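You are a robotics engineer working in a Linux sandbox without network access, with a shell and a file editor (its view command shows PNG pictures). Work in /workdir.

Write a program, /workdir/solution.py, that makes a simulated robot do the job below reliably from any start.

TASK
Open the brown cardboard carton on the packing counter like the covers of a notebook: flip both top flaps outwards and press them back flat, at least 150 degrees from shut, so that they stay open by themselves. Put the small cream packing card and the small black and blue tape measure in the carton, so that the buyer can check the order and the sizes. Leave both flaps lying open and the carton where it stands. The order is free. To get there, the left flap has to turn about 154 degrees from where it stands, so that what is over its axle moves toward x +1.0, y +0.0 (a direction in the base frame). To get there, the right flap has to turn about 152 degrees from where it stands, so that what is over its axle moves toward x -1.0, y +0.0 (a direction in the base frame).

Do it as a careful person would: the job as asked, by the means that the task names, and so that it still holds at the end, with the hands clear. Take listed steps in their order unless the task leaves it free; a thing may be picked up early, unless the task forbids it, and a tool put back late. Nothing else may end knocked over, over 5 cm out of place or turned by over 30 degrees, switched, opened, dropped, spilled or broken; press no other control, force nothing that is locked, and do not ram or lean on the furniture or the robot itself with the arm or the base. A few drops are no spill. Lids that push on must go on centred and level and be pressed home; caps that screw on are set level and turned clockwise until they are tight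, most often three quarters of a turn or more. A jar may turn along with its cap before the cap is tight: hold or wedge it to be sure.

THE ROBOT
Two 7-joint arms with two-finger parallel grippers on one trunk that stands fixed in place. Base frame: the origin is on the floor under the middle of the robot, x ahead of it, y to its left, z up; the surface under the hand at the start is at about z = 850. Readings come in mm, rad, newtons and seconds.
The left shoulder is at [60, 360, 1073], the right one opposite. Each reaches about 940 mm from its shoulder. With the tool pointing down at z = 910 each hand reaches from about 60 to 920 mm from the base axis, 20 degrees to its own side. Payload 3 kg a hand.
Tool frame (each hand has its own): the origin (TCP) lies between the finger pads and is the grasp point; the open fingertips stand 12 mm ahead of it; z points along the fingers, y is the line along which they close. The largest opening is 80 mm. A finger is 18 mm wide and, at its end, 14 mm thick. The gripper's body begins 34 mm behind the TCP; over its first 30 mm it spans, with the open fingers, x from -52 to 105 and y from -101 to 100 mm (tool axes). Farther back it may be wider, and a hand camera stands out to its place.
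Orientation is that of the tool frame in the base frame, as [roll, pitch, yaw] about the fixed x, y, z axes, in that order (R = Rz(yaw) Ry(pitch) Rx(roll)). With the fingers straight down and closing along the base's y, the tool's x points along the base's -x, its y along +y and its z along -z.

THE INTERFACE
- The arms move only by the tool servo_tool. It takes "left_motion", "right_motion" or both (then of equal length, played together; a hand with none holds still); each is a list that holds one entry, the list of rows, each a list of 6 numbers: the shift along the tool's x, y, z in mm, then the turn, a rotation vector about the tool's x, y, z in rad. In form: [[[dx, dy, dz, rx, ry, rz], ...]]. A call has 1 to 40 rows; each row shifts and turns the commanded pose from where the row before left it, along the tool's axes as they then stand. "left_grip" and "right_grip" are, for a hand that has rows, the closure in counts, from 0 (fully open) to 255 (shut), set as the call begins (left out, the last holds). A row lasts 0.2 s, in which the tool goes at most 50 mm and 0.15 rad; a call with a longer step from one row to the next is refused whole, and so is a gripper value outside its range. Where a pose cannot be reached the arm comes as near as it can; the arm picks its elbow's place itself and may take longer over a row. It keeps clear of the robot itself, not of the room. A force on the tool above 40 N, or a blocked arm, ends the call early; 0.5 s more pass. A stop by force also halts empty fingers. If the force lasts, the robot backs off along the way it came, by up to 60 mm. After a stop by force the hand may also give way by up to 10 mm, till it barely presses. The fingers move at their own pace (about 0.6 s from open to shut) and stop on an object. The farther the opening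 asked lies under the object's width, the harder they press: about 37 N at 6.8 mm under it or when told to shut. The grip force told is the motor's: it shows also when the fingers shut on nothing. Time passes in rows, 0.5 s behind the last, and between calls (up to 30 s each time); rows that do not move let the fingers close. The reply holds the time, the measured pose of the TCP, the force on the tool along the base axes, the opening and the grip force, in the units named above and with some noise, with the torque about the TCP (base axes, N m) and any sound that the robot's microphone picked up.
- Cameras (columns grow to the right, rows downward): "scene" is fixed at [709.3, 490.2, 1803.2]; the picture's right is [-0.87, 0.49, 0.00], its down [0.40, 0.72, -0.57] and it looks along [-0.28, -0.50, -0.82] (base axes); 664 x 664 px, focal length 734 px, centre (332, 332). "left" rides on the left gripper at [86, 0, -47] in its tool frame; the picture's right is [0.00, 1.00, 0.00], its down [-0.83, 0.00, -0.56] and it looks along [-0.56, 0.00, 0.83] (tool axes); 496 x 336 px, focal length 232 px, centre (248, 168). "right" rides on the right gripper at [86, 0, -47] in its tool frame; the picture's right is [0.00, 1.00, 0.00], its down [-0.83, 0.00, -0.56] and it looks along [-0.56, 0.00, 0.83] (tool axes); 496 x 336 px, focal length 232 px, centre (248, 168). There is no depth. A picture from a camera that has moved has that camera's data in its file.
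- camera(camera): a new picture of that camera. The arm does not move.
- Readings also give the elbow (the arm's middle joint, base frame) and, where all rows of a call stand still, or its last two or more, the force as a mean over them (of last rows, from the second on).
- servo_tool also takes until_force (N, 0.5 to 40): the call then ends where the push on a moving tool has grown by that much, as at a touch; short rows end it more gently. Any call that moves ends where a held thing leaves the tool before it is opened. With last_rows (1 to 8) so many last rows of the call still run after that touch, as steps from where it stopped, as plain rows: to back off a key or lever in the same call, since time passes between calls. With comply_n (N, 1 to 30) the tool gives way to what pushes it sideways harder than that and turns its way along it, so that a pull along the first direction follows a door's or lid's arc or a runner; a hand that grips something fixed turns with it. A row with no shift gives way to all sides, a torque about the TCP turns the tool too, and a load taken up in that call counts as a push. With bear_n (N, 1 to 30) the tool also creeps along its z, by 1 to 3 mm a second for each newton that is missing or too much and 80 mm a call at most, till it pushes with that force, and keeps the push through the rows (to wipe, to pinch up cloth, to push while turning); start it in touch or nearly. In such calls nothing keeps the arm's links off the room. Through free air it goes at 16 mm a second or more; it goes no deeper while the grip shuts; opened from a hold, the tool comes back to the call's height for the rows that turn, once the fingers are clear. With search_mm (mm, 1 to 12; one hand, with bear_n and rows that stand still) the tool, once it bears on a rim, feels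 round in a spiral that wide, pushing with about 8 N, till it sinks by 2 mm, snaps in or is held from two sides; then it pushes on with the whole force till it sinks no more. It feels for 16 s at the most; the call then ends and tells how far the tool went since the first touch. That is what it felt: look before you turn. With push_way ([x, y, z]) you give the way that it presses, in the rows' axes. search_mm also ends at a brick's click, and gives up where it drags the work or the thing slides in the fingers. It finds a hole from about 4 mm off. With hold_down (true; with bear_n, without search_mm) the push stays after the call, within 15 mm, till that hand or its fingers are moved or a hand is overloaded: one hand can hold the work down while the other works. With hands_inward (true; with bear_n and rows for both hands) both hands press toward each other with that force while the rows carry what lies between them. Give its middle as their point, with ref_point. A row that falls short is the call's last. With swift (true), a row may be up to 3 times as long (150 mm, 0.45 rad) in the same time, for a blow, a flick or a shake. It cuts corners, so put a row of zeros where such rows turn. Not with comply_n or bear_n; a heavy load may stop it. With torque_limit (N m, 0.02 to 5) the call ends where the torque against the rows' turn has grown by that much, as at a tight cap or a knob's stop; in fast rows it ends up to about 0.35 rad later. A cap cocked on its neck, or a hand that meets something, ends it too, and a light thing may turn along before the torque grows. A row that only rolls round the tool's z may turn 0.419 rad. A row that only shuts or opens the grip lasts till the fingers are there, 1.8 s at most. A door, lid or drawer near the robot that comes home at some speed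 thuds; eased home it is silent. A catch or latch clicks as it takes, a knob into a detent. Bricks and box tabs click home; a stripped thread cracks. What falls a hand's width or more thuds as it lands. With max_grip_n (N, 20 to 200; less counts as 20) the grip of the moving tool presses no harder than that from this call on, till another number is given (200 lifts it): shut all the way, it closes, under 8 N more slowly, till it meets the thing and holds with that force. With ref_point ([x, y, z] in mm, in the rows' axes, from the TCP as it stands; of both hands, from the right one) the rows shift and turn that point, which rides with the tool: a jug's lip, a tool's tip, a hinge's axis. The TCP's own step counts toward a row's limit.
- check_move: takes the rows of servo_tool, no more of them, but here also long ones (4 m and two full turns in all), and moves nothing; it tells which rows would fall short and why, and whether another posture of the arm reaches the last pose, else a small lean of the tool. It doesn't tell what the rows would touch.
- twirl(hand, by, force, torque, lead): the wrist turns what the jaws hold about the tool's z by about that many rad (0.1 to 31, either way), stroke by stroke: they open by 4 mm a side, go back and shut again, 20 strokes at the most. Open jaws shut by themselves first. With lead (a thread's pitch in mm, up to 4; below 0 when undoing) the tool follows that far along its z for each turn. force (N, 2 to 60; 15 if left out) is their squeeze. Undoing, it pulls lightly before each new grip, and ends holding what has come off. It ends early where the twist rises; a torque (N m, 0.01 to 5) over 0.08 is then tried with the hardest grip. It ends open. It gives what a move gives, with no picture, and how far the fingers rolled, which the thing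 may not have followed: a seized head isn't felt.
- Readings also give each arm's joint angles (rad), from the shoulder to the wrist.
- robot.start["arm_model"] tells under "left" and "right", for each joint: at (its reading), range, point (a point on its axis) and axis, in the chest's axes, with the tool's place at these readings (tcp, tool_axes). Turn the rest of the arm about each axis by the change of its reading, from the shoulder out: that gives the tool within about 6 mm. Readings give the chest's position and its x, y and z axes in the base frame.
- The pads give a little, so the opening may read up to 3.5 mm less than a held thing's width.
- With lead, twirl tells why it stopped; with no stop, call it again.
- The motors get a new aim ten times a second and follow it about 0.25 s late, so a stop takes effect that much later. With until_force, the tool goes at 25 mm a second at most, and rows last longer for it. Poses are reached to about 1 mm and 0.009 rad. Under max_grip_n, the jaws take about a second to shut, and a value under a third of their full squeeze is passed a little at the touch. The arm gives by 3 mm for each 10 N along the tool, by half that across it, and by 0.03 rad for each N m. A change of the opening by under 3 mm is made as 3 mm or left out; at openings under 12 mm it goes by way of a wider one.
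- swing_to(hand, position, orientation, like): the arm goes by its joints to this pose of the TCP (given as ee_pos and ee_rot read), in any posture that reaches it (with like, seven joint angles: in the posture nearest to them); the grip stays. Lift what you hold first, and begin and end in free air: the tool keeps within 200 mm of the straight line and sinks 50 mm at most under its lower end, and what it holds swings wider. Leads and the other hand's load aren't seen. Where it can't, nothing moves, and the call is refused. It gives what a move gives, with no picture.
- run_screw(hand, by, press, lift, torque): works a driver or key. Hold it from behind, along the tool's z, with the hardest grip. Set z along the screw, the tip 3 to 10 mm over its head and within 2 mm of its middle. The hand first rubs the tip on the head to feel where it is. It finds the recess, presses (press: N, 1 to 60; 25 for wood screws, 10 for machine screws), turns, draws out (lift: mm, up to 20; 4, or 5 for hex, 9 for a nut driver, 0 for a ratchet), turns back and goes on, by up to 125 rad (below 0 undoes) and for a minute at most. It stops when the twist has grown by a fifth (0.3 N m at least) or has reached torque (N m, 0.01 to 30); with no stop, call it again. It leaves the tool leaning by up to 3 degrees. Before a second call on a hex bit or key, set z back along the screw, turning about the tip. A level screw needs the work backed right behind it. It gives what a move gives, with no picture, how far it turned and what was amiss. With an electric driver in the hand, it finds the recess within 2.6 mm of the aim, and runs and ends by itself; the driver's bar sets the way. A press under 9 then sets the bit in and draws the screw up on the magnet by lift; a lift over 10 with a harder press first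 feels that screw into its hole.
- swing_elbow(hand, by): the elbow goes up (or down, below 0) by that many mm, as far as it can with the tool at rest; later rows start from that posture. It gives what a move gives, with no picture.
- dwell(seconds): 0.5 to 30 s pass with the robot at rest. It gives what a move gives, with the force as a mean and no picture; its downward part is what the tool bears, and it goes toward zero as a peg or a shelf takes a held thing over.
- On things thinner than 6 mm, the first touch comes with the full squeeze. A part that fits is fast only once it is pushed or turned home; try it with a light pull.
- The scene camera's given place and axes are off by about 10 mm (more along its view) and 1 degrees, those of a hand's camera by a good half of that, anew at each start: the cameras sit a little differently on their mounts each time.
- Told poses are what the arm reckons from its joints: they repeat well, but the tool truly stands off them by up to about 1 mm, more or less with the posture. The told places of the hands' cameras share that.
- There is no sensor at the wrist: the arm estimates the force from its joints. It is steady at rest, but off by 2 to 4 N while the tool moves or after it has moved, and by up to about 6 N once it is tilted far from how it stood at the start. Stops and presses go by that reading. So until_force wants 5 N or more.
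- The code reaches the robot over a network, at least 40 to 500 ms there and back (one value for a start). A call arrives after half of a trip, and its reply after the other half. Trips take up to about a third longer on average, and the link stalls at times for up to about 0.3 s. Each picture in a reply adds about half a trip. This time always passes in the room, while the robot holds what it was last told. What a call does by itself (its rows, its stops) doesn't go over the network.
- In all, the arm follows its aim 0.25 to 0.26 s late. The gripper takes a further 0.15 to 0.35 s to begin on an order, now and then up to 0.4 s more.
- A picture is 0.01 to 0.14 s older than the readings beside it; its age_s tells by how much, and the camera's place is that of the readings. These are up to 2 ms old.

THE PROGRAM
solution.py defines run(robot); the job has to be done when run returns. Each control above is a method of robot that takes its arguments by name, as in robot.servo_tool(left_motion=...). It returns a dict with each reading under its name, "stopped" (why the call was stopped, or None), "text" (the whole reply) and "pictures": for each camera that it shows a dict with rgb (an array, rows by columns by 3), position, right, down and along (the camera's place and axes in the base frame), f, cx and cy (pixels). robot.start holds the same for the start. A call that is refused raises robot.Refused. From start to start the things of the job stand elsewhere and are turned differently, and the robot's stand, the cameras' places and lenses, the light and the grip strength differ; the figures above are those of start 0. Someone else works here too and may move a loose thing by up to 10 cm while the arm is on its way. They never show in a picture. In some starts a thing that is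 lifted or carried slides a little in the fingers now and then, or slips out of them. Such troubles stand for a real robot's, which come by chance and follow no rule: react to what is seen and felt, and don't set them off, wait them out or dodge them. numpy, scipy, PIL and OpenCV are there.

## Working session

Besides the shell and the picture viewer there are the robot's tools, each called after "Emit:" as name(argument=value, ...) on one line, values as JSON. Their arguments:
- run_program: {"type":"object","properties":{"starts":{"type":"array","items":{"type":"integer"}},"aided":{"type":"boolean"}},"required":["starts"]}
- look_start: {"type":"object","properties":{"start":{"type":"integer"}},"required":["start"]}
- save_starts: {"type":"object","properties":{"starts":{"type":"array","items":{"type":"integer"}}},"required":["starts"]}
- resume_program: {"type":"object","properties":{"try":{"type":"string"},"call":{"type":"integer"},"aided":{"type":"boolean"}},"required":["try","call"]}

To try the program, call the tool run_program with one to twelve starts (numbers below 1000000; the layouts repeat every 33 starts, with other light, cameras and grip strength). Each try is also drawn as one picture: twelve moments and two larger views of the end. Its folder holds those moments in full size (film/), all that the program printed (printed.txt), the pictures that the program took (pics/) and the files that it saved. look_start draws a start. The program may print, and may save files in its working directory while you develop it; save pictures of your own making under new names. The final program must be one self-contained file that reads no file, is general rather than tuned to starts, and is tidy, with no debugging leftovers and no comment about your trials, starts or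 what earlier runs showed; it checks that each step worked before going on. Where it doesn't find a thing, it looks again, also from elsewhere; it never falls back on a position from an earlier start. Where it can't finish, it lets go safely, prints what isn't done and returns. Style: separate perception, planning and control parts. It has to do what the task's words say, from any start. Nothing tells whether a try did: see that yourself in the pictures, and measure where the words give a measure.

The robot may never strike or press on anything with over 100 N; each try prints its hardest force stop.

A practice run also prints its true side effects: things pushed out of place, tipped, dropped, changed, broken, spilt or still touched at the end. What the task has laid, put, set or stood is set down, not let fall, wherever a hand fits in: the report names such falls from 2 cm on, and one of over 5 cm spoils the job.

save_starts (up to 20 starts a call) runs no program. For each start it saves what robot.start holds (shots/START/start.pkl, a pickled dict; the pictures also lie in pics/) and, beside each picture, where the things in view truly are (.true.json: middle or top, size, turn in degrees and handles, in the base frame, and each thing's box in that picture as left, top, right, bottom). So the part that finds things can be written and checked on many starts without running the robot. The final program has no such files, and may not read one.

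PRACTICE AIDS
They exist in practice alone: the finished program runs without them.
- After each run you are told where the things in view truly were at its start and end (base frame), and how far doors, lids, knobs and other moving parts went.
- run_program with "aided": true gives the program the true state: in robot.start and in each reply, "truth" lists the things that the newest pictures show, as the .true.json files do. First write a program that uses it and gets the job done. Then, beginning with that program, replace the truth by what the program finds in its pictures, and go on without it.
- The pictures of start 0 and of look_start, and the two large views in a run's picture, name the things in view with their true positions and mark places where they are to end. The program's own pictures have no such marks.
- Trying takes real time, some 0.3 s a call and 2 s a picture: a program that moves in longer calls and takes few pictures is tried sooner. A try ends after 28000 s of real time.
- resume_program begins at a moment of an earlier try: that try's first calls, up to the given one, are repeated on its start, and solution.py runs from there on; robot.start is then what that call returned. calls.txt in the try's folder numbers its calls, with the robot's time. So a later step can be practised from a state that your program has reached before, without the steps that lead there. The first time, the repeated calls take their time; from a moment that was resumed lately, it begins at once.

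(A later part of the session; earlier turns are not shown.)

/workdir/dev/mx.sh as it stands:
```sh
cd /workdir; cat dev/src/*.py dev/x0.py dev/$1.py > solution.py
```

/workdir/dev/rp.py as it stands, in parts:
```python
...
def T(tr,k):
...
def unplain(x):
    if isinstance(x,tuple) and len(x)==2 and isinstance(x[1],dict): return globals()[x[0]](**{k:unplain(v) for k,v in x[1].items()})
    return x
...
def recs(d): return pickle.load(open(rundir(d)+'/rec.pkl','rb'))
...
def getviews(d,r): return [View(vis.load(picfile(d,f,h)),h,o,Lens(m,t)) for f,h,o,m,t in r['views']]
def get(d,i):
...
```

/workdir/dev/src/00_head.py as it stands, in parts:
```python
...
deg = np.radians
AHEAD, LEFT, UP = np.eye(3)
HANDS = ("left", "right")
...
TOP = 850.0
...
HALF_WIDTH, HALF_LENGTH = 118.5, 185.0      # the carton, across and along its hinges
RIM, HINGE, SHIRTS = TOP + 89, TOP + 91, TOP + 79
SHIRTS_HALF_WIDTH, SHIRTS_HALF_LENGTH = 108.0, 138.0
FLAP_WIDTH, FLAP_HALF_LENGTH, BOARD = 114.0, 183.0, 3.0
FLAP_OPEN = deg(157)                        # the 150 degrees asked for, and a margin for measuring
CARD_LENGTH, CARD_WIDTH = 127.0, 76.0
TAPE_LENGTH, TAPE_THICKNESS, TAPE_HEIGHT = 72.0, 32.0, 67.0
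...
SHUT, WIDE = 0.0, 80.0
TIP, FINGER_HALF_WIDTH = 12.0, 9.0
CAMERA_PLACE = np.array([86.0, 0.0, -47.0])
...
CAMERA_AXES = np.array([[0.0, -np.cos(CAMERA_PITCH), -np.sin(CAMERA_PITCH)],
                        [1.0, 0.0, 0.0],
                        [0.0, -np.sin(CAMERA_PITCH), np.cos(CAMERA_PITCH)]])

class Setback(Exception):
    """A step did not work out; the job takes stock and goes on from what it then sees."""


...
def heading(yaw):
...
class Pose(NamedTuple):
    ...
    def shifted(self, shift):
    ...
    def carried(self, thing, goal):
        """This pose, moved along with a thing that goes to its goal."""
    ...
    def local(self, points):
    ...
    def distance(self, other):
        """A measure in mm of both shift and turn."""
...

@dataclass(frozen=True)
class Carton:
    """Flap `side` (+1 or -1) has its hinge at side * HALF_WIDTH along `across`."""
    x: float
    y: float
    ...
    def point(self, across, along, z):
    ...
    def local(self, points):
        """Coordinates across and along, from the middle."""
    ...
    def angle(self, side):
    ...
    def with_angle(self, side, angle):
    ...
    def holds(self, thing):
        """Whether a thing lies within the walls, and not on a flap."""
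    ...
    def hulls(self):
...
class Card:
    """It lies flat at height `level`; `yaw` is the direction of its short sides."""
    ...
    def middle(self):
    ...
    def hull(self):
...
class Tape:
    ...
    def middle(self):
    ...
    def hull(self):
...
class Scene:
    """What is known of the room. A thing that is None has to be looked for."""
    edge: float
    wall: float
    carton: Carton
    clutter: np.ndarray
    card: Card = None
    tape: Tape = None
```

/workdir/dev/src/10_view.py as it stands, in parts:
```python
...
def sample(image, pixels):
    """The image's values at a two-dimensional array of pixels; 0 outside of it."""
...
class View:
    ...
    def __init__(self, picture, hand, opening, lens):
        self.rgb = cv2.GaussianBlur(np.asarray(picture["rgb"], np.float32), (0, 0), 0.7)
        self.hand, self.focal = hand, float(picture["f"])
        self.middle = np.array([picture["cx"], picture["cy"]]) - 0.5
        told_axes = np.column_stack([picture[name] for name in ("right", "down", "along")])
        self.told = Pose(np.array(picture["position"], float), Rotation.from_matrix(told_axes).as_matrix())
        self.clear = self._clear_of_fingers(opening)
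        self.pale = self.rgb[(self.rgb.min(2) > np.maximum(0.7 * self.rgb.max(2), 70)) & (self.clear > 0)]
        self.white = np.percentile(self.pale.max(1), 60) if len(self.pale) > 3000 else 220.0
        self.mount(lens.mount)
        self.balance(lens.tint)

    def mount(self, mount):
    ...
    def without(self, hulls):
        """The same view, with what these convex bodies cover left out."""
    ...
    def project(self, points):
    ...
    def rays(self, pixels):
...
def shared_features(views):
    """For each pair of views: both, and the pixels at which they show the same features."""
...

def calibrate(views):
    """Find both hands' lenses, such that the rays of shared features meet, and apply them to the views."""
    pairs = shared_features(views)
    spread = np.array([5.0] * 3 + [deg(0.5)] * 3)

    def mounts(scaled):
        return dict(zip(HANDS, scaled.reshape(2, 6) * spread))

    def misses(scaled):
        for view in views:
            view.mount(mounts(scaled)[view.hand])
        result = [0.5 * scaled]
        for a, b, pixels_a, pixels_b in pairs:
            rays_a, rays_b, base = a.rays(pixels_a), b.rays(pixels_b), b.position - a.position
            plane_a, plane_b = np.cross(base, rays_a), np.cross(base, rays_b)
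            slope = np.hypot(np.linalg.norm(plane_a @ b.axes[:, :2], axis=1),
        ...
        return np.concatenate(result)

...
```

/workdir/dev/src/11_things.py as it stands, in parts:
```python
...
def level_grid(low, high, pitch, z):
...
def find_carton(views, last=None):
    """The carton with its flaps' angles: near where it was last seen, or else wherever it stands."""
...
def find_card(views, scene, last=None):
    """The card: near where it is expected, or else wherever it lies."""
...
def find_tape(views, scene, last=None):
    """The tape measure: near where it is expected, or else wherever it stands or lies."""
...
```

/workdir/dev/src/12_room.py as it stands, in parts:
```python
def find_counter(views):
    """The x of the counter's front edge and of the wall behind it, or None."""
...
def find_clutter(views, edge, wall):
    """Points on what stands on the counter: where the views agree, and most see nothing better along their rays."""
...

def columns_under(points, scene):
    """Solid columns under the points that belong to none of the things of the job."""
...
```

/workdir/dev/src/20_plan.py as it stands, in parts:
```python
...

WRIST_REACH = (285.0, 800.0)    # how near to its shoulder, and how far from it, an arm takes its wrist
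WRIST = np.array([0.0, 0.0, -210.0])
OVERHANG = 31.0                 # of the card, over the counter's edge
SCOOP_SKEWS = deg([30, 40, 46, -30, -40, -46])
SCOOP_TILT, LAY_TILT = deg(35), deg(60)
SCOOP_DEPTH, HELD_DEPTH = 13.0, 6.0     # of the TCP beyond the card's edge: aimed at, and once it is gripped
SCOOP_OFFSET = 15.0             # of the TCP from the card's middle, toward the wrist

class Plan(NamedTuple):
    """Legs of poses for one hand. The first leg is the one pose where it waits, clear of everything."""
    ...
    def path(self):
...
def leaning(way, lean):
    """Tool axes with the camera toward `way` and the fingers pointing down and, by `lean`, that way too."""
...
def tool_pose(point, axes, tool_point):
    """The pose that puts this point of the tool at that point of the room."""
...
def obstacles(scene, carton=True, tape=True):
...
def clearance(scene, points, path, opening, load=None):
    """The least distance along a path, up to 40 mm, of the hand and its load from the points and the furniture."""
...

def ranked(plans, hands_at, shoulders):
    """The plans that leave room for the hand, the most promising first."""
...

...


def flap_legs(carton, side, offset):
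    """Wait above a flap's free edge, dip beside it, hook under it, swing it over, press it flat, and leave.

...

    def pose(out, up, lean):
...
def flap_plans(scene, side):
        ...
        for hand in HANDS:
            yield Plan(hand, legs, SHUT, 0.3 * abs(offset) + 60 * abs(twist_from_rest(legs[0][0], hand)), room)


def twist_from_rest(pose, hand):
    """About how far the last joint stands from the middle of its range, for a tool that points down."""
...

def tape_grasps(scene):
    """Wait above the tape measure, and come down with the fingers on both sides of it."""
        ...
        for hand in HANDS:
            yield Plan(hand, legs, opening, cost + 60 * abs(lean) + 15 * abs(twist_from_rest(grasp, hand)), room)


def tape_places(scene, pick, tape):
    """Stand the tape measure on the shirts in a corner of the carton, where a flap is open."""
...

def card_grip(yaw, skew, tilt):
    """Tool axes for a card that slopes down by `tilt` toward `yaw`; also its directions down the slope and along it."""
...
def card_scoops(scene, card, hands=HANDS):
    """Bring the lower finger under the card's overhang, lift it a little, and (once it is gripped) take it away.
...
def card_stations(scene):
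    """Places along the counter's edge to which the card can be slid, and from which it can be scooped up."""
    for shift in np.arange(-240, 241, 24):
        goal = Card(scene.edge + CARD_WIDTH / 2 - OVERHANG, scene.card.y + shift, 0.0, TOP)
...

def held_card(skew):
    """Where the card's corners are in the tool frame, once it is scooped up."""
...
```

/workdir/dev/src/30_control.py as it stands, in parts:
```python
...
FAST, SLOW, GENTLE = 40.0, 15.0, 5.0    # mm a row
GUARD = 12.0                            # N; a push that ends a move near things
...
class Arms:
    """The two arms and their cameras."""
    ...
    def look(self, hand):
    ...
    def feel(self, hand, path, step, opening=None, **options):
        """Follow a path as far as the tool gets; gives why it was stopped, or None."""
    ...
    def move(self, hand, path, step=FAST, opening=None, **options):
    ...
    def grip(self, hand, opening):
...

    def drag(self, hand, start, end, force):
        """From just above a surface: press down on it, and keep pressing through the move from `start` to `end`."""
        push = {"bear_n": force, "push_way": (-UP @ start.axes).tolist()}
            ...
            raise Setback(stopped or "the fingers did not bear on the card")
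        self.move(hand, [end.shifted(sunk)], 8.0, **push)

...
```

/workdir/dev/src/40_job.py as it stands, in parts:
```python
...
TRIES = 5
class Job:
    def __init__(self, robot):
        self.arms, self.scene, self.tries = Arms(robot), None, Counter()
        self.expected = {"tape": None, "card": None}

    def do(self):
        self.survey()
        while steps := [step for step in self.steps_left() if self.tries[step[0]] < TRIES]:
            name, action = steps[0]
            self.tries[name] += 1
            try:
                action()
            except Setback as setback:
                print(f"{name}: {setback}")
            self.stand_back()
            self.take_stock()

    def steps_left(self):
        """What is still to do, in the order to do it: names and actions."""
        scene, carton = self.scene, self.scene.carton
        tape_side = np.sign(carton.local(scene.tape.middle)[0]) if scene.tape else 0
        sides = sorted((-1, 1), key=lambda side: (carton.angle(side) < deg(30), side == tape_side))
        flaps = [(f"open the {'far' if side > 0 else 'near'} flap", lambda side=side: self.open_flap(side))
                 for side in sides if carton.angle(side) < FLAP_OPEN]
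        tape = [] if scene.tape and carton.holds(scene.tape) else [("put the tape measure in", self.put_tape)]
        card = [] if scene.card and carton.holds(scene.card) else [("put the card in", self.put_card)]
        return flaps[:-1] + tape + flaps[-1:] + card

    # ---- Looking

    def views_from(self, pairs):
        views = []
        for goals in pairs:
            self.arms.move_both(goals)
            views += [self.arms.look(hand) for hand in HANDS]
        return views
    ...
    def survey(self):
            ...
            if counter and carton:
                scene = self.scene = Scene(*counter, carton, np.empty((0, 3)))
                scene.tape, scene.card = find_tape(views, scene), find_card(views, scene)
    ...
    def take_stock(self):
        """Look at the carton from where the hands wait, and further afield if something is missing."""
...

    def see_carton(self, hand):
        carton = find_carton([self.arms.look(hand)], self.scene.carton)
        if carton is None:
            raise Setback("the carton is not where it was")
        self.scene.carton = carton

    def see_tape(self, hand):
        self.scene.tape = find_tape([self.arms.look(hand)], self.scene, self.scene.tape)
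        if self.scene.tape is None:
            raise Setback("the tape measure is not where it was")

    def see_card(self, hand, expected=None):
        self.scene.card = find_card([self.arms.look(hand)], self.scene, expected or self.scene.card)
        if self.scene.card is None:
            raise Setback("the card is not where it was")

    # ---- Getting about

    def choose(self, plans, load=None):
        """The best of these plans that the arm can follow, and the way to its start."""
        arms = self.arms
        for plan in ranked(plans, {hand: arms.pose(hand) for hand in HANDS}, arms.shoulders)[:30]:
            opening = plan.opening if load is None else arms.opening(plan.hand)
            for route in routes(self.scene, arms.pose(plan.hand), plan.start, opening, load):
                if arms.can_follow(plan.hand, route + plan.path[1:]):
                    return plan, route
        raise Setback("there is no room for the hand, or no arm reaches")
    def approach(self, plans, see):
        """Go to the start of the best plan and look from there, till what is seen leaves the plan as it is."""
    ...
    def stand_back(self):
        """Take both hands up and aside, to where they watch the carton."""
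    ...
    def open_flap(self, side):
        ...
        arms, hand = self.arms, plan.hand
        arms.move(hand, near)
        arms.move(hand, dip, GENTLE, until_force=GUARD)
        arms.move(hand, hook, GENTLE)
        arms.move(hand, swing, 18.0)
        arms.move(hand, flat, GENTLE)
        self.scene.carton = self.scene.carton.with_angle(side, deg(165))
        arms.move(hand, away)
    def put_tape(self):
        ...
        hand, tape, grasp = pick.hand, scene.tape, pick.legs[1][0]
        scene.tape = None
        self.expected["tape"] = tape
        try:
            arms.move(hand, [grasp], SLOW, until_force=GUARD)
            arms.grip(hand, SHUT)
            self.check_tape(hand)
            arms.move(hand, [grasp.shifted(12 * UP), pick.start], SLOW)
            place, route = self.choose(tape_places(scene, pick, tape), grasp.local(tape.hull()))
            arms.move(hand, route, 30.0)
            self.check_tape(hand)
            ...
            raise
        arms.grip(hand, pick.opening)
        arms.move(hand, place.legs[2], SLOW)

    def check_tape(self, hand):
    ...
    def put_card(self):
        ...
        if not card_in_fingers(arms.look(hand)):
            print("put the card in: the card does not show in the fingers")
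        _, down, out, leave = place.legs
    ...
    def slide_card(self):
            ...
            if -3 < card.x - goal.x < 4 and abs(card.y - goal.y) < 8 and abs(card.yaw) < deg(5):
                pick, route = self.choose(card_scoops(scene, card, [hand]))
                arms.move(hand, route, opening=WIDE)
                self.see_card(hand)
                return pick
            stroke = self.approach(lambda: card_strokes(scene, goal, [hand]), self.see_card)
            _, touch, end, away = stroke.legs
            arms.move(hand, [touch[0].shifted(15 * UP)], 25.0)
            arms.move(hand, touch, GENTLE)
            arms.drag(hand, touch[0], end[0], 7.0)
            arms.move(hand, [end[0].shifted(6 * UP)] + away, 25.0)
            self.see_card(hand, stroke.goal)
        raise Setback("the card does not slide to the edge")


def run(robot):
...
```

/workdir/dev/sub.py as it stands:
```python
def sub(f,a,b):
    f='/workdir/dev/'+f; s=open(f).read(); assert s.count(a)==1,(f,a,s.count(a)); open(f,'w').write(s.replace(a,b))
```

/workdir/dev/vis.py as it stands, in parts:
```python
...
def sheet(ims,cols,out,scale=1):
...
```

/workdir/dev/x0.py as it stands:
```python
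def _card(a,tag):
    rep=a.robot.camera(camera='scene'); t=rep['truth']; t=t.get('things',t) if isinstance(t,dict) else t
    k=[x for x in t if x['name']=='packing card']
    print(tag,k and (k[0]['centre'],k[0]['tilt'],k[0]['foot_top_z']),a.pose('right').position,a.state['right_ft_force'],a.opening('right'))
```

View /workdir/dev/a.png

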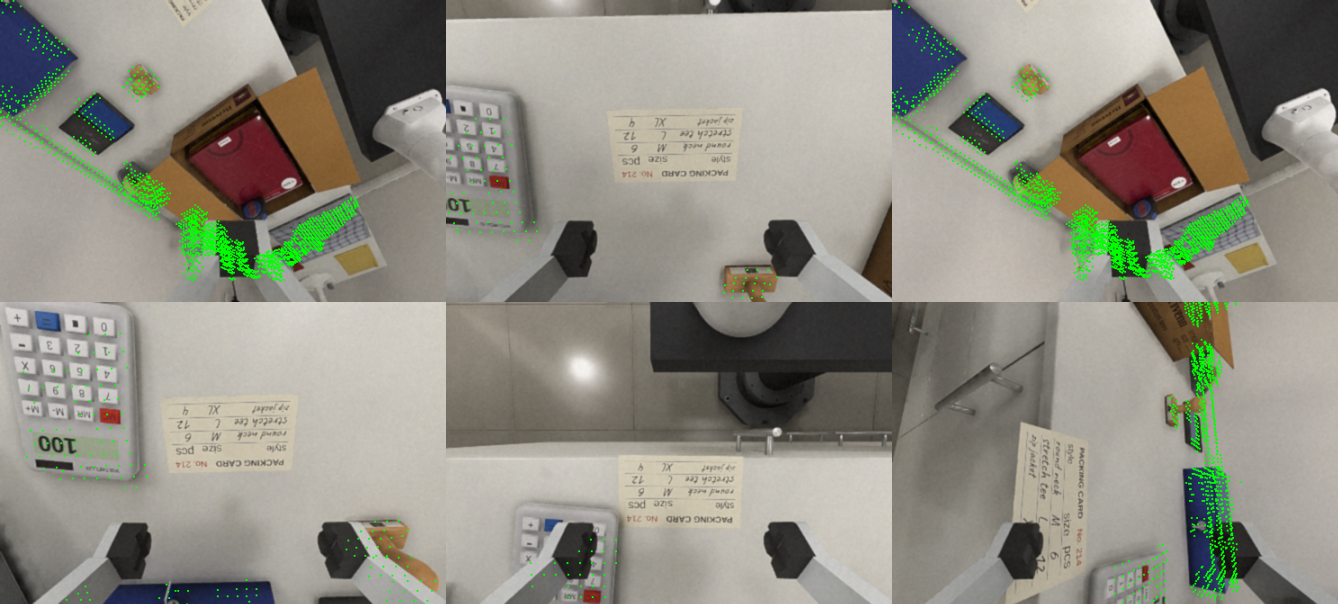

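```bash
cd /workdir; sed -n 70,76p runs/018_start2/calls.txt; cat > dev/x1.py <<'E'
def run(robot):
    a=Arms(robot); h='right'; p=a.pose(h); _card(a,'start')
    push={"bear_n":7,"push_way":(-UP@p.axes).tolist()}
    d=np.array([-23,-45,0.]); d/=np.linalg.norm(d)
    for i in range(1,7):
        s=a.feel(h,[p.shifted(d*16*i)],8.0,**push); a.look(h); _card(a,str(s)[:30])
E
sh dev/mx.sh x1
```

```text
70 106.3 s servo_tool
71 107.7 s servo_tool
72 108.9 s servo_tool
73 110.7 s servo_tool
74 112.9 s servo_tool
75 114.9 s servo_tool
76 114.9 s check_move
```

Emit:
resume_program(try="018_start2", call=73, aided=true)

```text
start 2: the program ran to its end; ended at 120 s after 19 calls; force stops 1, the hardest at 40 N; side effects: none; picture: runs/019_start2/film.png
truly, at the start (base frame, mm): left flap middle [582.0, 50.0, 952.0], turned to 10.8 degrees (shut 0.0, open 170.0); right flap middle [458.0, 50.0, 954.0], turned to 12.9 degrees (shut 0.0, open 170.0); packing card middle [410.0, -370.0, 850.0], turned -90.0 degrees; unsealed red-marked Brivenn t-shirt carton middle [520.0, 50.0, 895.0], turned -180.0 degrees; tape measure middle [469.0, 274.0, 883.0], turned 171.0 degrees; rubber stamp middle [580.0, -280.0, 889.0], turned -90.0 degrees; ink pad middle [760.0, -270.0, 858.0], turned -90.0 degrees; lid middle [800.0, 150.0, 1060.0], turned -90.0 degrees; bagged t-shirt middle [518.0, 48.0, 917.0]; tape dispenser middle [810.0, -70.0, 886.0], turned -90.0 degrees; bagged t-shirt middle [519.0, 51.0, 892.0]; bagged t-shirt middle [520.0, 53.0, 867.0]; cash box lid middle [741.0, -510.0, 913.0], turned to -0.0 degrees (shut 0.0, open 105.0)
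truly, at the end (base frame, mm): left flap middle [694.0, 49.0, 953.0], turned to 167.4 degrees (shut 0.0, open 170.0); right flap middle [344.0, 52.0, 955.0], turned to 166.2 degrees (shut 0.0, open 170.0); packing card middle [463.0, -437.0, 850.0], turned -91.0 degrees; unsealed red-marked Brivenn t-shirt carton middle [519.0, 51.0, 895.0], turned 180.0 degrees; tape measure middle [577.0, 158.0, 961.0], turned 177.0 degrees; calculator middle [420.0, -570.0, 860.0], turned -98.0 degrees; rubber stamp middle [580.0, -280.0, 889.0], turned -90.0 degrees; cash box key middle [656.0, -509.0, 886.0], turned to 0.0 degrees (shut 0.0, open 90.0); cash box middle [740.0, -510.0, 880.0], turned 90.0 degrees; cash box lid middle [741.0, -510.0, 913.0], turned to -0.0 degrees (shut 0.0, open 105.0); ink pad middle [760.0, -270.0, 858.0], turned -90.0 degrees
truly, parts that move: left flap turns from 0 (shut) to 170 (open) degrees: 10.8 at the start, 10.8 to 167.4 on the way, 167.4 at the end; right flap turns from 0 (shut) to 170 (open) degrees: 12.9 at the start, 0 to 166.2 on the way, 166.2 at the end; cash box lid turns from 0 (shut) to 105 (open) degrees: -0 at the start, -0 to -0 on the way, -0 at the end; cash box key turns from 0 (shut) to 90 (open) degrees: 0 at the start, 0 to 0 on the way, 0 at the end; iron heat dial turns from 0 (shut) to 270 (open) degrees: 0 at the start, 0 to 0 on the way, 0 at the end
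start ([463.0, -437.0, 850.0], 0, [850.0, 851.0]) [ 411.9 -369.1  864. ] [-1.7, -0.2, 5.3] 79.9
None ([463.0, -437.0, 850.0], 0, [850.0, 851.0]) [ 406.9 -383.2  863.6] [4.2, 2.8, 6.5] 79.9
None ([463.0, -437.0, 850.0], 0, [850.0, 851.0]) [ 398.7 -397.4  863.9] [6.1, 2.1, 7.4] 79.6
None ([463.0, -437.0, 850.0], 0, [850.0, 851.0]) [ 389.1 -412.5  863.9] [6.7, 3.3, 6.5] 79.6
stopped in row 2 (right hand): ([463.0, -437.0, 850.0], 0, [850.0, 851.0]) [ 383.7 -421.7  864.2] [2.2, -1.4, 0.0] 79.9
None ([463.0, -437.0, 850.0], 0, [850.0, 851.0]) [ 378.3 -439.5  863.9] [4.6, 3.1, 9.1] 79.9
None ([463.0, -437.0, 850.0], 0, [850.0, 851.0]) [ 367.9 -454.8  864. ] [3.2, 2.3, 7.1] 79.9
```

```bash
cd /workdir; cat > dev/t4.py <<'E'
exec(open('/workdir/dev/rp.py').read())
def marks(views,edge,wall):
    grid=level_grid((edge-20,-800),(edge+300,100),3.0,TOP+2); st=[]
    for view in views:
        pixels=view.project(grid)
        seen=cv2.blur(sample(view.clear,pixels),(7,7))>0.99
        level=np.log(sample(view.colour.mean(2),pixels)+0.1)
        st.append(np.where(seen,ndimage.gaussian_gradient_magnitude(level,1.0),np.nan))
    st=np.array(st); n=np.isfinite(st).sum(0)
    import warnings; warnings.simplefilter('ignore')
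    return np.nan_to_num(np.nanpercentile(st,35,axis=0)),n
ims=[]
for d in ('018_start0','018_start2','018_start8','018_start19','018_start23','018_start29'):
    vs,a,r=get(d,2); sc=a[0]
    m,n=marks([v.without(sc.carton.hulls()) for v in vs],sc.edge,sc.wall)
    im=np.dstack([np.clip(m*8000,0,255),(m>0.02)*255,np.clip(n*40,0,255)]).astype(np.uint8)[::-1,::-1]; ims.append(im)
vis.sheet(ims,2,'a.png',2)
E
python3 dev/t4.py
```

```text
(no output)
```

View /workdir/dev/a.png

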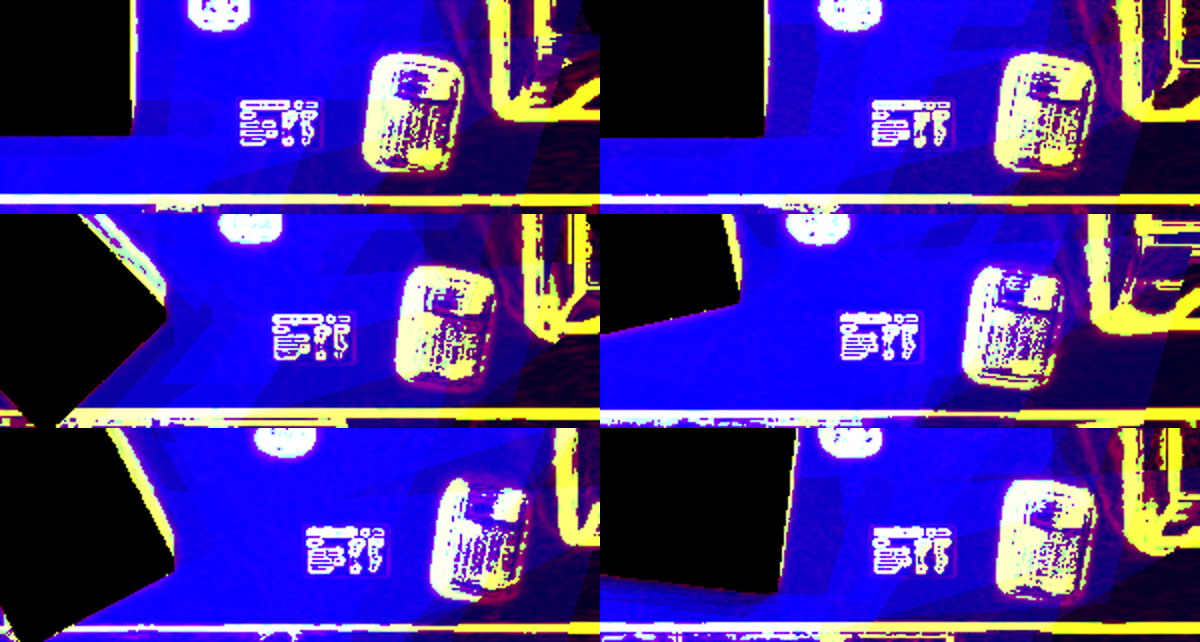

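```bash
cd /workdir; cat > dev/t4.py <<'E'
exec(open('/workdir/dev/rp.py').read())
for d in sorted(glob.glob('../runs/01[78]_*'),key=lambda d:d.split('_')[1]):
    R=recs(d); r=R[2]; L={v[1]:v[3] for v in r['views']}
    c=unplain(R[0]['res']); k=unplain(r['res']); 
    print(d[8:],*[np.r_[L[h][:3],np.degrees(L[h][3:])*10] for h in HANDS],np.array([c.x,c.y])-T(r['truth'],'carton')['centre'][:2],k.middle[:2]-T(r['truth'],'packing card')['centre'][:2])
ims=[]
for d,i in (('018_start2',15),('018_start8',16),('018_start0',6),('018_start19',4)):
    vs,a,r=get(d,i); ims.append(cv2.resize(np.clip(vs[-1].rgb,0,255).astype(np.uint8)[216:,48:448],None,fx=1.6,fy=1.6))
vis.sheet(ims,2,'a.png')
E
python3 dev/t4.py
```

```text
017_start0 [-4.2 -0.8  1.4  4.6 -3.3  1. ] [ 1.4 -1.8 -2.4 -2.4 -4.3 -0.2] [1.2 0. ] [ 0.4 -0.3]
018_start0 [-4.3 -0.5  1.1  4.8 -3.1  0.8] [ 1.2 -1.3 -2.5 -1.9 -4.1 -0.4] [ 1.3 -0. ] [ 0.5 -0.5]
018_start19 [-3.4  4.4  9.5 -3.8 -0.4 -5.3] [-0.2  0.6  5.9  0.3 -0.3 -5. ] [ 0.7 -1. ] [-0.5 -1.3]
017_start19 [-3.8  4.   9.9 -3.8 -0.1 -5.3] [ 0.1 -0.   5.9 -0.2 -0.6 -5.3] [ 0.4 -1. ] [-0.5 -1.4]
018_start2 [-1.3 -1.  -0.6 -1.6 -4.5  0.5] [ -4.4  -2.5   1.5 -10.7  -2.6   4.2] [-2.4  0.4] [-2.8  1.3]
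017_start2 [-1.4 -0.1 -0.8 -2.2 -4.1  0.8] [-4.8  1.   1.4 -8.2 -2.1  4.2] [-1.   0.4] [-1.6  1.2]
017_start23 [ 0.1  2.5 -5.8 -2.6 -6.2  1.1] [-1.7 -1.5 -6.  -3.9 -5.8 -2. ] [ 0.5 -1.3] [ 0.2 -1.3]
018_start23 [-0.6  2.1 -5.7 -2.8 -5.3  1. ] [-1.9 -1.7 -5.9 -4.  -5.5 -1.7] [ 0.5 -1.2] [-0. -1.]
018_start29 [-4.4 -1.1 -2.8 -4.7  4.   0.4] [ 2.2  5.7  3.1  4.9  8.7 -3.2] [ 0.1 -0.5] [ 0.4 -0.4]
017_start29 [-3.4 -1.1 -3.4 -4.8  3.3  0.3] [ 2.5  5.4  2.8  4.7  8.7 -3. ] [-0.  -0.1] [ 0.1 -0.3]
017_start8 [ 4.8  7.4  7.2  4.3 -0.8  0.3] [ 2.6  0.4 -0.9  9.6  0.2 -0.2] [-0.8 -0.8] [-0.2  0.2]
018_start8 [ 5.4  7.3  8.7  4.8 -2.   0.5] [ 3.6 -0.8 -1.1  8.6 -0.7  0.2] [-1.  -0.5] [-0.7  0.5]
```

View /workdir/dev/a.png

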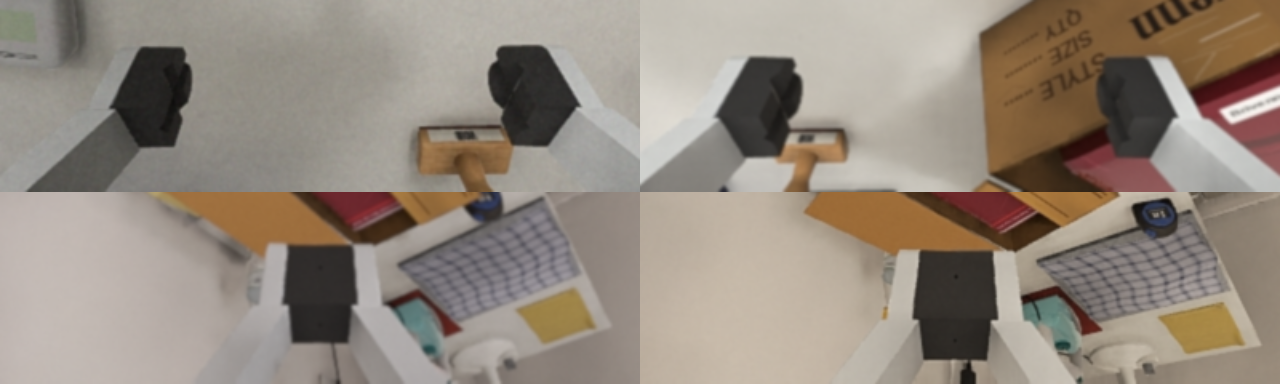

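```bash
cd /workdir/dev; python3 - <<'E'
from sub import sub
sub('src/10_view.py','''def calibrate(views):
    """Find both hands' lenses, such that the rays of shared features meet, and apply them to the views."""
    pairs = shared_features(views)
''','''def find_pads(views):
    """The pixel amid the dark pads of the shut fingers, which stay put while the room changes; or None."""
    brightest = np.max([view.rgb.mean(2) / view.white for view in views], axis=0)
    dark = ndimage.binary_opening((brightest < 0.5) & (views[0].clear == 0), iterations=5)
    expected = views[0].project(views[0].told.position + views[0].told.axes @ PADS)
    pixel = np.array(ndimage.center_of_mass(dark)[::-1]) if dark.any() else None
    return pixel if pixel is not None and np.linalg.norm(pixel - expected) < 40 else None


def calibrate(views):
    """Find both hands' lenses, and apply them to the views.

    The rays of shared features have to meet, and the finger pads have to show where they are.
    """
    pairs = shared_features(views)
    shut = [[view for view in views if view.hand == hand and view.opening < 2] for hand in HANDS]
    pads = [(some[0], pixel) for some in shut if len(some) > 2 and (pixel := find_pads(some)) is not None]
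''')
sub('src/10_view.py','''        result = [0.5 * scaled]
''','''        result = [0.5 * scaled]
        for view, pixel in pads:
            result.append(np.tile(0.2 * (view.project(view.told.position + view.told.axes @ PADS) - pixel), PADW))
''')
sub('src/10_view.py','self.hand, self.focal = hand, float(picture["f"])','self.hand, self.opening, self.focal = hand, opening, float(picture["f"])')
sub('src/00_head.py','''

class Setback''','''PADS = (np.array([7.0, 0.0, 0.0]) - CAMERA_PLACE) @ CAMERA_AXES    # their middle as the camera sees it, in its axes
PADW = 0


class Setback''')
E
cat > t4.py <<'E'
exec(open('/workdir/dev/rp.py').read())
P=[]
for d in sorted(glob.glob('../runs/01[78]_*'),key=lambda d:d.split('_')[1]):
    vs,a,r=get(d,0); o=[]
    for h in HANDS:
        s=[v for v in vs if v.hand==h and v.opening<2]; px=find_pads(s); v=s[0]
        tool=Pose(v.told.position-v.told.axes@CAMERA_AXES.T@CAMERA_PLACE,v.told.axes@CAMERA_AXES.T)
        c=tool.local(v.position); ray=v.rays(px)@tool.axes; p=c+ray*(9-c[0])/ray[0]; P.append(p); o+= [px,p[1:]]
    print(d[8:],*o)
print(np.median(P,0),np.std(P,0))
E
python3 t4.py
```

```text
017_start0 [261.8 285.5] [ 0.1 -2.5] [247.7 278.6] [ 0.9 -2.1]
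018_start0 [261.8 285.5] [ 0.1 -2.9] [247.7 278.6] [ 0.7 -2.6]
018_start19 [257.2 279. ] [-0.1 -2.9] [244.7 285.6] [-0.8 -2.3]
017_start19 [257.2 279. ] [-0.5 -2.3] [244.7 285.6] [-0.6 -1.8]
018_start2 [252.8 277.4] [-0.1 -1.4] [262.6 275. ] [0.3 0.4]
017_start2 [252.8 277.4] [-0.2 -2.6] [262.6 275. ] [-0.2 -2.9]
017_start23 [250.3 266.3] [ 0.2 -3.7] [254.9 274.1] [ 0.3 -2.8]
018_start23 [250.3 266.3] [-0.5 -3.2] [254.9 274.1] [ 0.2 -2.5]
018_start29 [255.  273.4] [-1.2 -1.6] [235.5 271. ] [-0.4 -3.3]
017_start29 [255.  273.4] [-0.2 -1.9] [235.5 271. ] [-0.1 -3.2]
017_start8 [231.6 270. ] [-0.3 -3. ] [239.6 281.8] [-0.1 -2.6]
018_start8 [231.6 270. ] [ 0.3 -2.2] [239.6 281.8] [ 0.8 -1.7]
[ 9.  -0.1 -2.6] [0.  0.5 0.8]
```

```bash
cd /workdir/dev; sed -i 's/np.array(\[7.0, 0.0, 0.0\]) - CAMERA_PLACE/np.array([9.0, 0.0, -2.6]) - CAMERA_PLACE/' src/00_head.py; cat > t4.py <<'E'
exec(open('/workdir/dev/rp.py').read())
for PADW in (0,40):
  E=[]
  for d in sorted(glob.glob('../runs/01[78]_*'),key=lambda d:d.split('_')[1]):
    vs,a,r=get(d,0); L=calibrate(vs); R=recs(d)
    c=find_carton(vs); e=find_counter(vs); sc=Scene(*e,c,None); k=find_card(vs,sc); K=np.array(T(r['truth'],'packing card')['centre'])
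    o=[*(np.array([c.x,c.y])-T(r['truth'],'carton')['centre'][:2]),*(k.middle-K)[:2],e[0]-K[0]+114]
    hv=[(x,getviews(d,x)) for x in R if x['fn']=='find_card' and len(x['views'])==1][:1]
    for x,v in hv:
        v[0].mount(L[v[0].hand].mount); o+=list((find_card(v,*map(unplain,x['args'])).middle-T(x['truth'],'packing card')['centre'])[:2])
    print(PADW,d[8:],np.array(o))
E
python3 t4.py
```

```text
0 017_start0 [ 1.2  0.   0.4 -0.3  0.8]
0 018_start0 [ 1.3 -0.   0.5 -0.5  0.8 -0.1  0. ]
0 018_start19 [ 0.7 -1.  -0.5 -1.3 -1.2]
0 017_start19 [ 0.4 -1.  -0.5 -1.4 -1.4]
0 018_start2 [-2.4  0.4 -2.8  1.3 -2.1 -3.1  0.4]
0 017_start2 [-1.   0.3 -1.6  1.  -1.2]
0 017_start23 [ 0.5 -1.3  0.2 -1.3 -0.9]
0 018_start23 [ 0.5 -1.2 -0.  -1.  -1. ]
0 018_start29 [ 0.1 -0.5  0.4 -0.4  0.3  0.5 -0.6]
0 017_start29 [-0.  -0.1  0.1 -0.3  0.1  0.3  0. ]
0 017_start8 [-0.8 -0.8 -0.2  0.2 -0.   0.1  0.1]
0 018_start8 [-1.  -0.5 -0.7  0.5  0.1 -0.7  0.9]
40 017_start0 [ 1.3 -0.   0.5 -0.3  0.8]
40 018_start0 [ 1.3 -0.1  0.6 -0.5  0.9 -0.1 -0.3]
40 018_start19 [ 0.6 -0.9 -0.6 -1.5 -1.3]
40 017_start19 [ 0.3 -0.9 -0.6 -1.7 -1.5]
40 018_start2 [-2.   0.4 -2.7  0.4 -2.2 -1.3  0.7]
40 017_start2 [-1.   0.3 -1.6  1.1 -1.2]
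40 017_start23 [ 0.5 -1.3  0.1 -1.3 -0.9]
40 018_start23 [ 0.5 -1.1  0.  -1.2 -1. ]
40 018_start29 [ 0.2 -0.5  0.3 -0.4  0.3  0.1 -0.3]
40 017_start29 [ 0.  -0.2  0.1 -0.2  0.1 -0.   0.1]
40 017_start8 [-0.8 -0.7 -0.2  0.2  0.   0.1  0.2]
40 018_start8 [-0.9 -0.6 -0.6  0.3  0.  -0.1  0.4]
```

```bash
cd /workdir/dev; python3 - <<'E'
from sub import sub
def cut(f,a,b,new):
    f='/workdir/dev/'+f; s=open(f).read(); i=s.index(a); j=s.index(b,i) if b else len(s); open(f,'w').write(s[:i]+new+s[j:])
sub('src/00_head.py','PADW = 0\n','')
sub('src/10_view.py','PADS) - pixel), PADW))','PADS) - pixel), 40))')
sub('src/00_head.py','''    carton: Carton
    clutter: np.ndarray
''','''    carton: Carton
    shoulders: dict
    clutter: np.ndarray = None      # points in the other things that stand on the counter
    marks: np.ndarray = None        # points where the counter is not bare
''')
cut('src/12_room.py','def columns_under',None,'''def find_marks(views, edge, wall):
    """Points where most views show detail on the plain counter, as on things too low to count as clutter."""
    grid, count, marked = level_grid((edge + 14, -800), (wall - 20, 800), 3.0, TOP + 2), 0, 0
    for view in views:
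        pixels = view.project(grid)
        seen = cv2.blur(sample(view.clear, pixels), (7, 7)) > 0.99
        slope = ndimage.gaussian_gradient_magnitude(np.log(sample(view.colour.mean(2), pixels) + 0.1), 1.0)
        count, marked = count + seen, marked + (seen & (slope > 0.025))
    return grid[::2, ::2][(marked > 0.65 * np.maximum(count, 2))[::2, ::2]]


def foreign(points, scene):
    """The points that belong to none of the things of the job."""
    other = np.any(np.abs(scene.carton.local(points)) > np.array([HALF_WIDTH, HALF_LENGTH]) + 22, axis=1)
    if scene.tape:
        other &= np.linalg.norm((points - scene.tape.middle)[:, :2], axis=1) > 52
    if scene.card:
        other &= scene.card.gaps(points) > 10
    return points[other]


def columns_under(points):
    tops = {}
    for x, y, z in points:
        cell = (round(x / 12) * 12, round(y / 12) * 12)
        tops[cell] = max(z, tops.get(cell, TOP))
    return np.array([(x, y, z) for (x, y), top in tops.items() for z in np.arange(top, TOP, -25)]).reshape(-1, 3)


''')
sub('src/00_head.py','''

@dataclass(frozen=True)
class Tape:''','''
    def gaps(self, points):
        """How far the points are from the card's outline, seen from above; below 0 within it."""
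        local = (points - self.middle) @ np.column_stack([heading(self.yaw), heading(self.yaw + np.pi / 2)])
        return np.max(np.abs(local) - np.array([CARD_WIDTH, CARD_LENGTH]) / 2, axis=1)


@dataclass(frozen=True)
class Tape:''')
P='src/20_plan.py'
cut(P,'WRIST_REACH =','OVERHANG','''WRIST_REACH = (205.0, 715.0)    # how near to its shoulder, and how far from it, an arm takes its wrist
WRIST_BEHIND, WRIST_ASIDE = 210.0, 88.0     # of the TCP and of the tool's axis
''')
sub(P,'deg([30, 40, 46, -30, -40, -46])','deg([30, 40, 46, 50, -30, -40, -46])')
sub(P,'13.0, 6.0','12.0, 8.0')
sub(P,'SCOOP_OFFSET = 15.0','SCOOP_OFFSET = 26.0')
cut(P,'def ranked(','def flap_legs','''def wrist_distance(pose, shoulder):
    x, y, z = pose.local(shoulder)
    return np.hypot(z + WRIST_BEHIND, np.hypot(x, y) - WRIST_ASIDE)


def twist_from_rest(pose, shoulder):
    """About how far the last joint stands from the middle of its range, for a tool that points down."""
    x, y, _ = pose.position - shoulder
    twist = np.arctan2(-pose.axes[1, 0], -pose.axes[0, 0]) - np.arctan2(y, x) - np.pi / 4
    return abs((twist + np.pi) % (2 * np.pi) - np.pi)


def price(scene, plan):
    """A plan's own cost, raised for an arm near the end of its reach and for little room."""
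    if plan.room <= 0:
        return np.inf
    reach = [wrist_distance(pose, scene.shoulders[plan.hand]) for pose in plan.path]
    beyond = max(WRIST_REACH[0] - min(reach), max(reach) - WRIST_REACH[1])
    strain = 1.5 * max(0, beyond + 40) + 20 * max(0, beyond)
    return plan.cost + strain + 3 * max(0, 20 - plan.room) + 30 * max(0, 6 - plan.room)


def best_price(scene, plans):
    return min([1000.0] + [price(scene, plan) for plan in plans])


def ranked(scene, plans, hands_at):
    """The plans that leave room for the hand, the most promising first."""
    return sorted((plan for plan in plans if plan.room > 0),
                  key=lambda plan: price(scene, plan) + 0.05 * hands_at[plan.hand].distance(plan.start))


''')
cut(P,'def twist_from_rest(pose, hand)','def tape_grasps','')
sub(P,'0.3 * abs(offset) + 60 * abs(twist_from_rest(legs[0][0], hand))','0.3 * abs(offset) + 30 * twist_from_rest(legs[0][0], scene.shoulders[hand])')
sub(P,'15 * abs(twist_from_rest(grasp, hand))','15 * twist_from_rest(grasp, scene.shoulders[hand])')
cut(P,'def tape_places','def card_grip','''def hinders_tape(scene, side):
    """By how much it would be harder to take the tape measure with this flap open."""
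    opened = replace(scene, carton=scene.carton.with_angle(side, FLAP_FLAT))
    return best_price(opened, tape_grasps(opened)) - best_price(scene, tape_grasps(scene))


def tape_places(scene, pick, tape):
    """Stand the tape measure on the shirts in a corner of the carton, where it does not hinder what is left to do."""
    carton, points, grasp = scene.carton, obstacles(scene), pick.legs[1][0]
    for side, end in itertools.product((-1, 1), (-1, 1)):
        if carton.angle(side) < deg(120):
            continue
        plans = []
        for quarter in range(4):
            depth = (TAPE_THICKNESS if tape.upright else TAPE_HEIGHT, TAPE_LENGTH)[quarter % 2]
            x, y, _ = carton.point(side * 56, end * (SHIRTS_HALF_LENGTH - 18 - depth / 2), 0)
            goal = replace(tape, x=x, y=y, yaw=carton.yaw + quarter * np.pi / 2, level=SHIRTS)
            down = grasp.carried(tape, goal)
            legs = [[down.shifted(45 * UP)], [down], [down.shifted(-70 * down.axes[:, 2])]]
            cost = 0.2 * grasp.distance(down) + 15 * twist_from_rest(down, scene.shoulders[pick.hand])
            room = clearance(scene, points, [legs[0][0], down], pick.opening)
            plans.append(Plan(pick.hand, legs, pick.opening, cost, room, goal))
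        after = replace(scene, tape=plans[1].goal)
        extra = 200 * (scene.card is not None and scene.card.gaps(after.tape.hull()).min() < 10)
        if carton.angle(-side) < FLAP_OPEN:
            extra += best_price(after, flap_plans(after, -side))
        yield from (plan._replace(cost=plan.cost + extra) for plan in plans)


def card_track(scene, goal):
    """The places through which to slide the card to its goal, and the room that it has on that way."""
    card, points = scene.card, np.concatenate([obstacles(scene), scene.marks])
    points = points[(points[:, 2] < TOP + 40) & (card.gaps(points) > 4) & (card.gaps(points) < 400)]

    def room(track):
        return min(replace(b, x=x, y=y).gaps(points).min(initial=30.0) for a, b in zip([card] + track, track)
                   for x, y in np.linspace((a.x, a.y), (b.x, b.y), 12)[1:])

    halfway = (card.x + goal.x) / 2
    tracks = [[goal], [replace(goal, x=card.x), goal], [replace(goal, x=halfway, y=card.y), goal]]
    return max(((track, room(track)) for track in tracks), key=lambda way: min(way[1], 12))


def card_strokes(scene, goal, hand):
    """Press on the far part of the card with both open fingers, and draw it toward its goal."""
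    card, points = scene.card, obstacles(scene)
    goal = replace(goal, yaw=card.yaw + np.clip(goal.yaw - card.yaw, -deg(45), deg(45)))
    if abs(card.yaw) > deg(12):
        goal = replace(goal, x=max(goal.x, scene.edge + 55))
    track, _ = card_track(scene, goal)
    for lean, back in itertools.product(deg([30, 15, 0, -15]), (24, 10)):
        way, edge = heading(card.yaw), (-np.sign(lean) * FINGER_HALF_WIDTH, 0, TIP)
        touch = tool_pose(card.middle + back * way + 4 * UP, leaning(-way, lean), edge)
        slide = [touch.carried(card, place) for place in track]
        legs = [[touch.shifted(100 * UP)], [touch], slide, [slide[-1].shifted(100 * UP)]]
        room = clearance(scene, points, [legs[0][0], touch] + slide, WIDE)
        yield Plan(hand, legs, WIDE, 60 * abs(lean - deg(30)) + 2 * (24 - back), room, goal)


''')
cut(P,'    for shift in np.arange(-240','def held_card','''    for shift in np.arange(-216, 217, 18):
        goal = Card(scene.edge + CARD_WIDTH / 2 - OVERHANG, scene.card.y + shift, 0.0, TOP)
        _, room = card_track(scene, goal)
        for plan in card_scoops(scene, goal) if room > -15 else ():
            yield plan._replace(cost=plan.cost + 0.2 * abs(shift) + 3 * max(0, 15 - room) + 30 * max(0, 3 - room))


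''')
sub('src/00_head.py','''FLAP_OPEN = deg(157) ''','''FLAP_FLAT = deg(166)                        # where a flap is left
FLAP_OPEN = deg(157) ''')
sub('src/30_control.py','''    def drag(self, hand, start, end, force):
        """From just above a surface: press down on it, and keep pressing through the move from `start` to `end`."""''','''    def drag(self, hand, start, path, force):
        """From `start`, just above a surface: press down on it, and keep pressing along a path."""''')
sub('src/30_control.py','[end.shifted(sunk)]','[pose.shifted(sunk) for pose in path]')
J='src/40_job.py'
cut(J,'        self.expected = {','    # ---- Looking','''        self.expected = {"tape": None, "card": None}
        self.tape_set_down = False

    def do(self):
        self.survey()
        while steps := [step for step in self.steps_left() if self.tries[step[0]] < TRIES]:
            name, action = steps[0]
            self.tries[name] += 1
            try:
                action()
            except Setback as setback:
                print(f"{name}: {setback}")
            self.stand_back()
            self.take_stock()

    def steps_left(self):
        """What is still to do, in the order to do it: names and actions."""
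        scene, carton = self.scene, self.scene.carton
        tape_in = scene.tape and carton.holds(scene.tape) and self.tape_set_down
        hindrance = {side: hinders_tape(scene, side) if scene.tape and not tape_in else 0.0
                     for side in (1, -1) if carton.angle(side) < FLAP_OPEN}
        sides = sorted(hindrance, key=lambda side: (carton.angle(side) < deg(30), hindrance[side]))
        steps = [(f"open the {'far' if side > 0 else 'near'} flap", lambda side=side: self.open_flap(side))
                 for side in sides]
        if not tape_in:
            early = sides and hindrance[sides[-1]] > 15
            steps.insert(len(steps) - bool(early), ("put the tape measure in", self.put_tape))
        if not (scene.card and carton.holds(scene.card)):
            steps.append(("put the card in", self.put_card))
        return steps

''')
cut(J,'                scene = self.scene = Scene(','                return','''                scene = self.scene = Scene(*counter, carton, self.arms.shoulders)
                scene.tape, scene.card = find_tape(views, scene), find_card(views, scene)
                scene.clutter = columns_under(foreign(find_clutter(views, *counter), scene))
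                scene.marks = foreign(find_marks([view.without(carton.hulls()) for view in views], *counter), scene)
''')
cut(J,'    def see_carton','    # ---- Getting about','''    def see_carton(self, hand):
        """Look with this hand's camera, like the two that follow; gives how far the thing is from where it was."""
        before, now = self.scene.carton, find_carton([self.arms.look(hand)], self.scene.carton)
        if now is None:
            raise Setback("the carton is not where it was")
        self.scene.carton = now
        return abs(before.local(now.point(0, 0, 0))[0])

    def see_tape(self, hand):
        before, self.scene.tape = self.scene.tape, find_tape([self.arms.look(hand)], self.scene, self.scene.tape)
        if self.scene.tape is None:
            raise Setback("the tape measure is not where it was")
        return np.linalg.norm(self.scene.tape.middle - before.middle)

    def see_card(self, hand):
        before, self.scene.card = self.scene.card, find_card([self.arms.look(hand)], self.scene, self.scene.card)
        if self.scene.card is None:
            raise Setback("the card is not where it was")
        return np.linalg.norm(self.scene.card.middle - before.middle)

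    def make_sure(self, see, hand):
        """A last look before the fingers touch."""
        if see(hand) > 9:
            raise Setback("it has been moved")

''')
sub(J,'ranked(plans, {hand: arms.pose(hand) for hand in HANDS}, arms.shoulders)','ranked(self.scene, plans, {hand: arms.pose(hand) for hand in HANDS})')
sub(J,'''        arms.move(hand, near)
''','''        arms.move(hand, near)
        self.make_sure(self.see_carton, hand)
''')
sub(J,'with_angle(side, deg(165))','with_angle(side, FLAP_FLAT)')
sub(J,'''        scene.tape = None
        self.expected["tape"] = tape
        try:
            arms.move(hand, [grasp], SLOW, until_force=GUARD)
            arms.grip''','''        arms.move(hand, [grasp], SLOW, until_force=GUARD)
        self.make_sure(self.see_tape, hand)
        scene.tape, self.expected["tape"] = None, tape
        try:
            arms.grip''')
sub(J,'''        arms.grip(hand, pick.opening)
        arms.move(hand, place.legs[2], SLOW)''','''        self.check_tape(hand)
        arms.grip(hand, pick.opening)
        self.tape_set_down = True
        arms.move(hand, place.legs[2], SLOW)''')
sub(J,'''            print("put the card in: the card does not show in the fingers")''','''            raise Setback("the card is not in the fingers")''')
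cut(J,'                pick, route = self.choose(card_scoops','        raise Setback("the card does not slide','''                pick, route = self.choose(card_scoops(scene, card, [hand]))
                arms.move(hand, route, opening=WIDE)
                self.make_sure(self.see_card, hand)
                return pick
            stroke = self.approach(lambda: card_strokes(scene, goal, hand), self.see_card)
            _, (touch,), slide, away = stroke.legs
            arms.move(hand, [touch.shifted(15 * UP)], 25.0)
            arms.move(hand, [touch], GENTLE)
            self.make_sure(self.see_card, hand)
            arms.drag(hand, touch, slide, 7.0)
            arms.move(hand, [slide[-1].shifted(6 * UP)] + away, 25.0)
            scene.card = stroke.goal
            self.see_card(hand)
''')
E
cat > t5.py <<'E'
# offline planning on recorded surveys
exec(open('/workdir/dev/rp.py').read())
SH={'left':np.array([60,360,1073.]),'right':np.array([60,-360,1073.])}
for d in sys.argv[1:]:
    vs,a,r=get(d,2); s0=a[0]; sc=Scene(s0.edge,s0.wall,s0.carton,SH); sc.tape=s0.tape; sc.card=unplain(r['res'])
    sc.clutter=columns_under(foreign(find_clutter(vs,sc.edge,sc.wall),sc)); sc.marks=foreign(find_marks([v.without(sc.carton.hulls()) for v in vs],sc.edge,sc.wall),sc)
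    t=time.time(); print(d,'hinders',[round(hinders_tape(sc,s)) for s in (1,-1)],'flaps',[round(best_price(sc,flap_plans(sc,s))) for s in (1,-1)],'%.1f'%(time.time()-t))
    sc.carton=sc.carton.with_angle(1,FLAP_FLAT).with_angle(-1,FLAP_FLAT); t=time.time()
    ps=sorted((p for p in card_stations(sc) if p.room>0),key=lambda p:price(sc,p))
    for p in ps[:2]: print('   ',p.hand,'shift %.0f skew %.0f price %.0f room %.0f track %d %.0f reach %.0f'%(p.goal[0].y-sc.card.y,np.degrees(p.goal[1]),price(sc,p),p.room,len(card_track(sc,p.goal[0])[0]),card_track(sc,p.goal[0])[1],min(wrist_distance(q,SH[p.hand]) for q in p.path)),'%.1fs'%(time.time()-t))
E
sed -i "s/    if isinstance(x,tuple) and len(x)==2 and isinstance(x\[1\],dict): return/    if isinstance(x,tuple) and len(x)==2 and x[0]=='Scene': x[1].setdefault('shoulders',None)\n&/" rp.py; sh mk.sh; python3 t5.py 018_start{0,2,8,19,23,29}
```

```text
1507 solution.pyTraceback (most recent call last):
  File "/workdir/dev/t5.py", line 7, in <module>
    t=time.time(); print(d,'hinders',[round(hinders_tape(sc,s)) for s in (1,-1)],'flaps',[round(best_price(sc,flap_plans(sc,s))) for s in (1,-1)],'%.1f'%(time.time()-t))
                                            ~~~~~~~~~~~~^^^^^^
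  File "<string>", line 920, in hinders_tape
  File "<string>", line 853, in best_price
  File "<string>", line 904, in tape_grasps
AttributeError: 'NoneType' object has no attribute 'upright'
```

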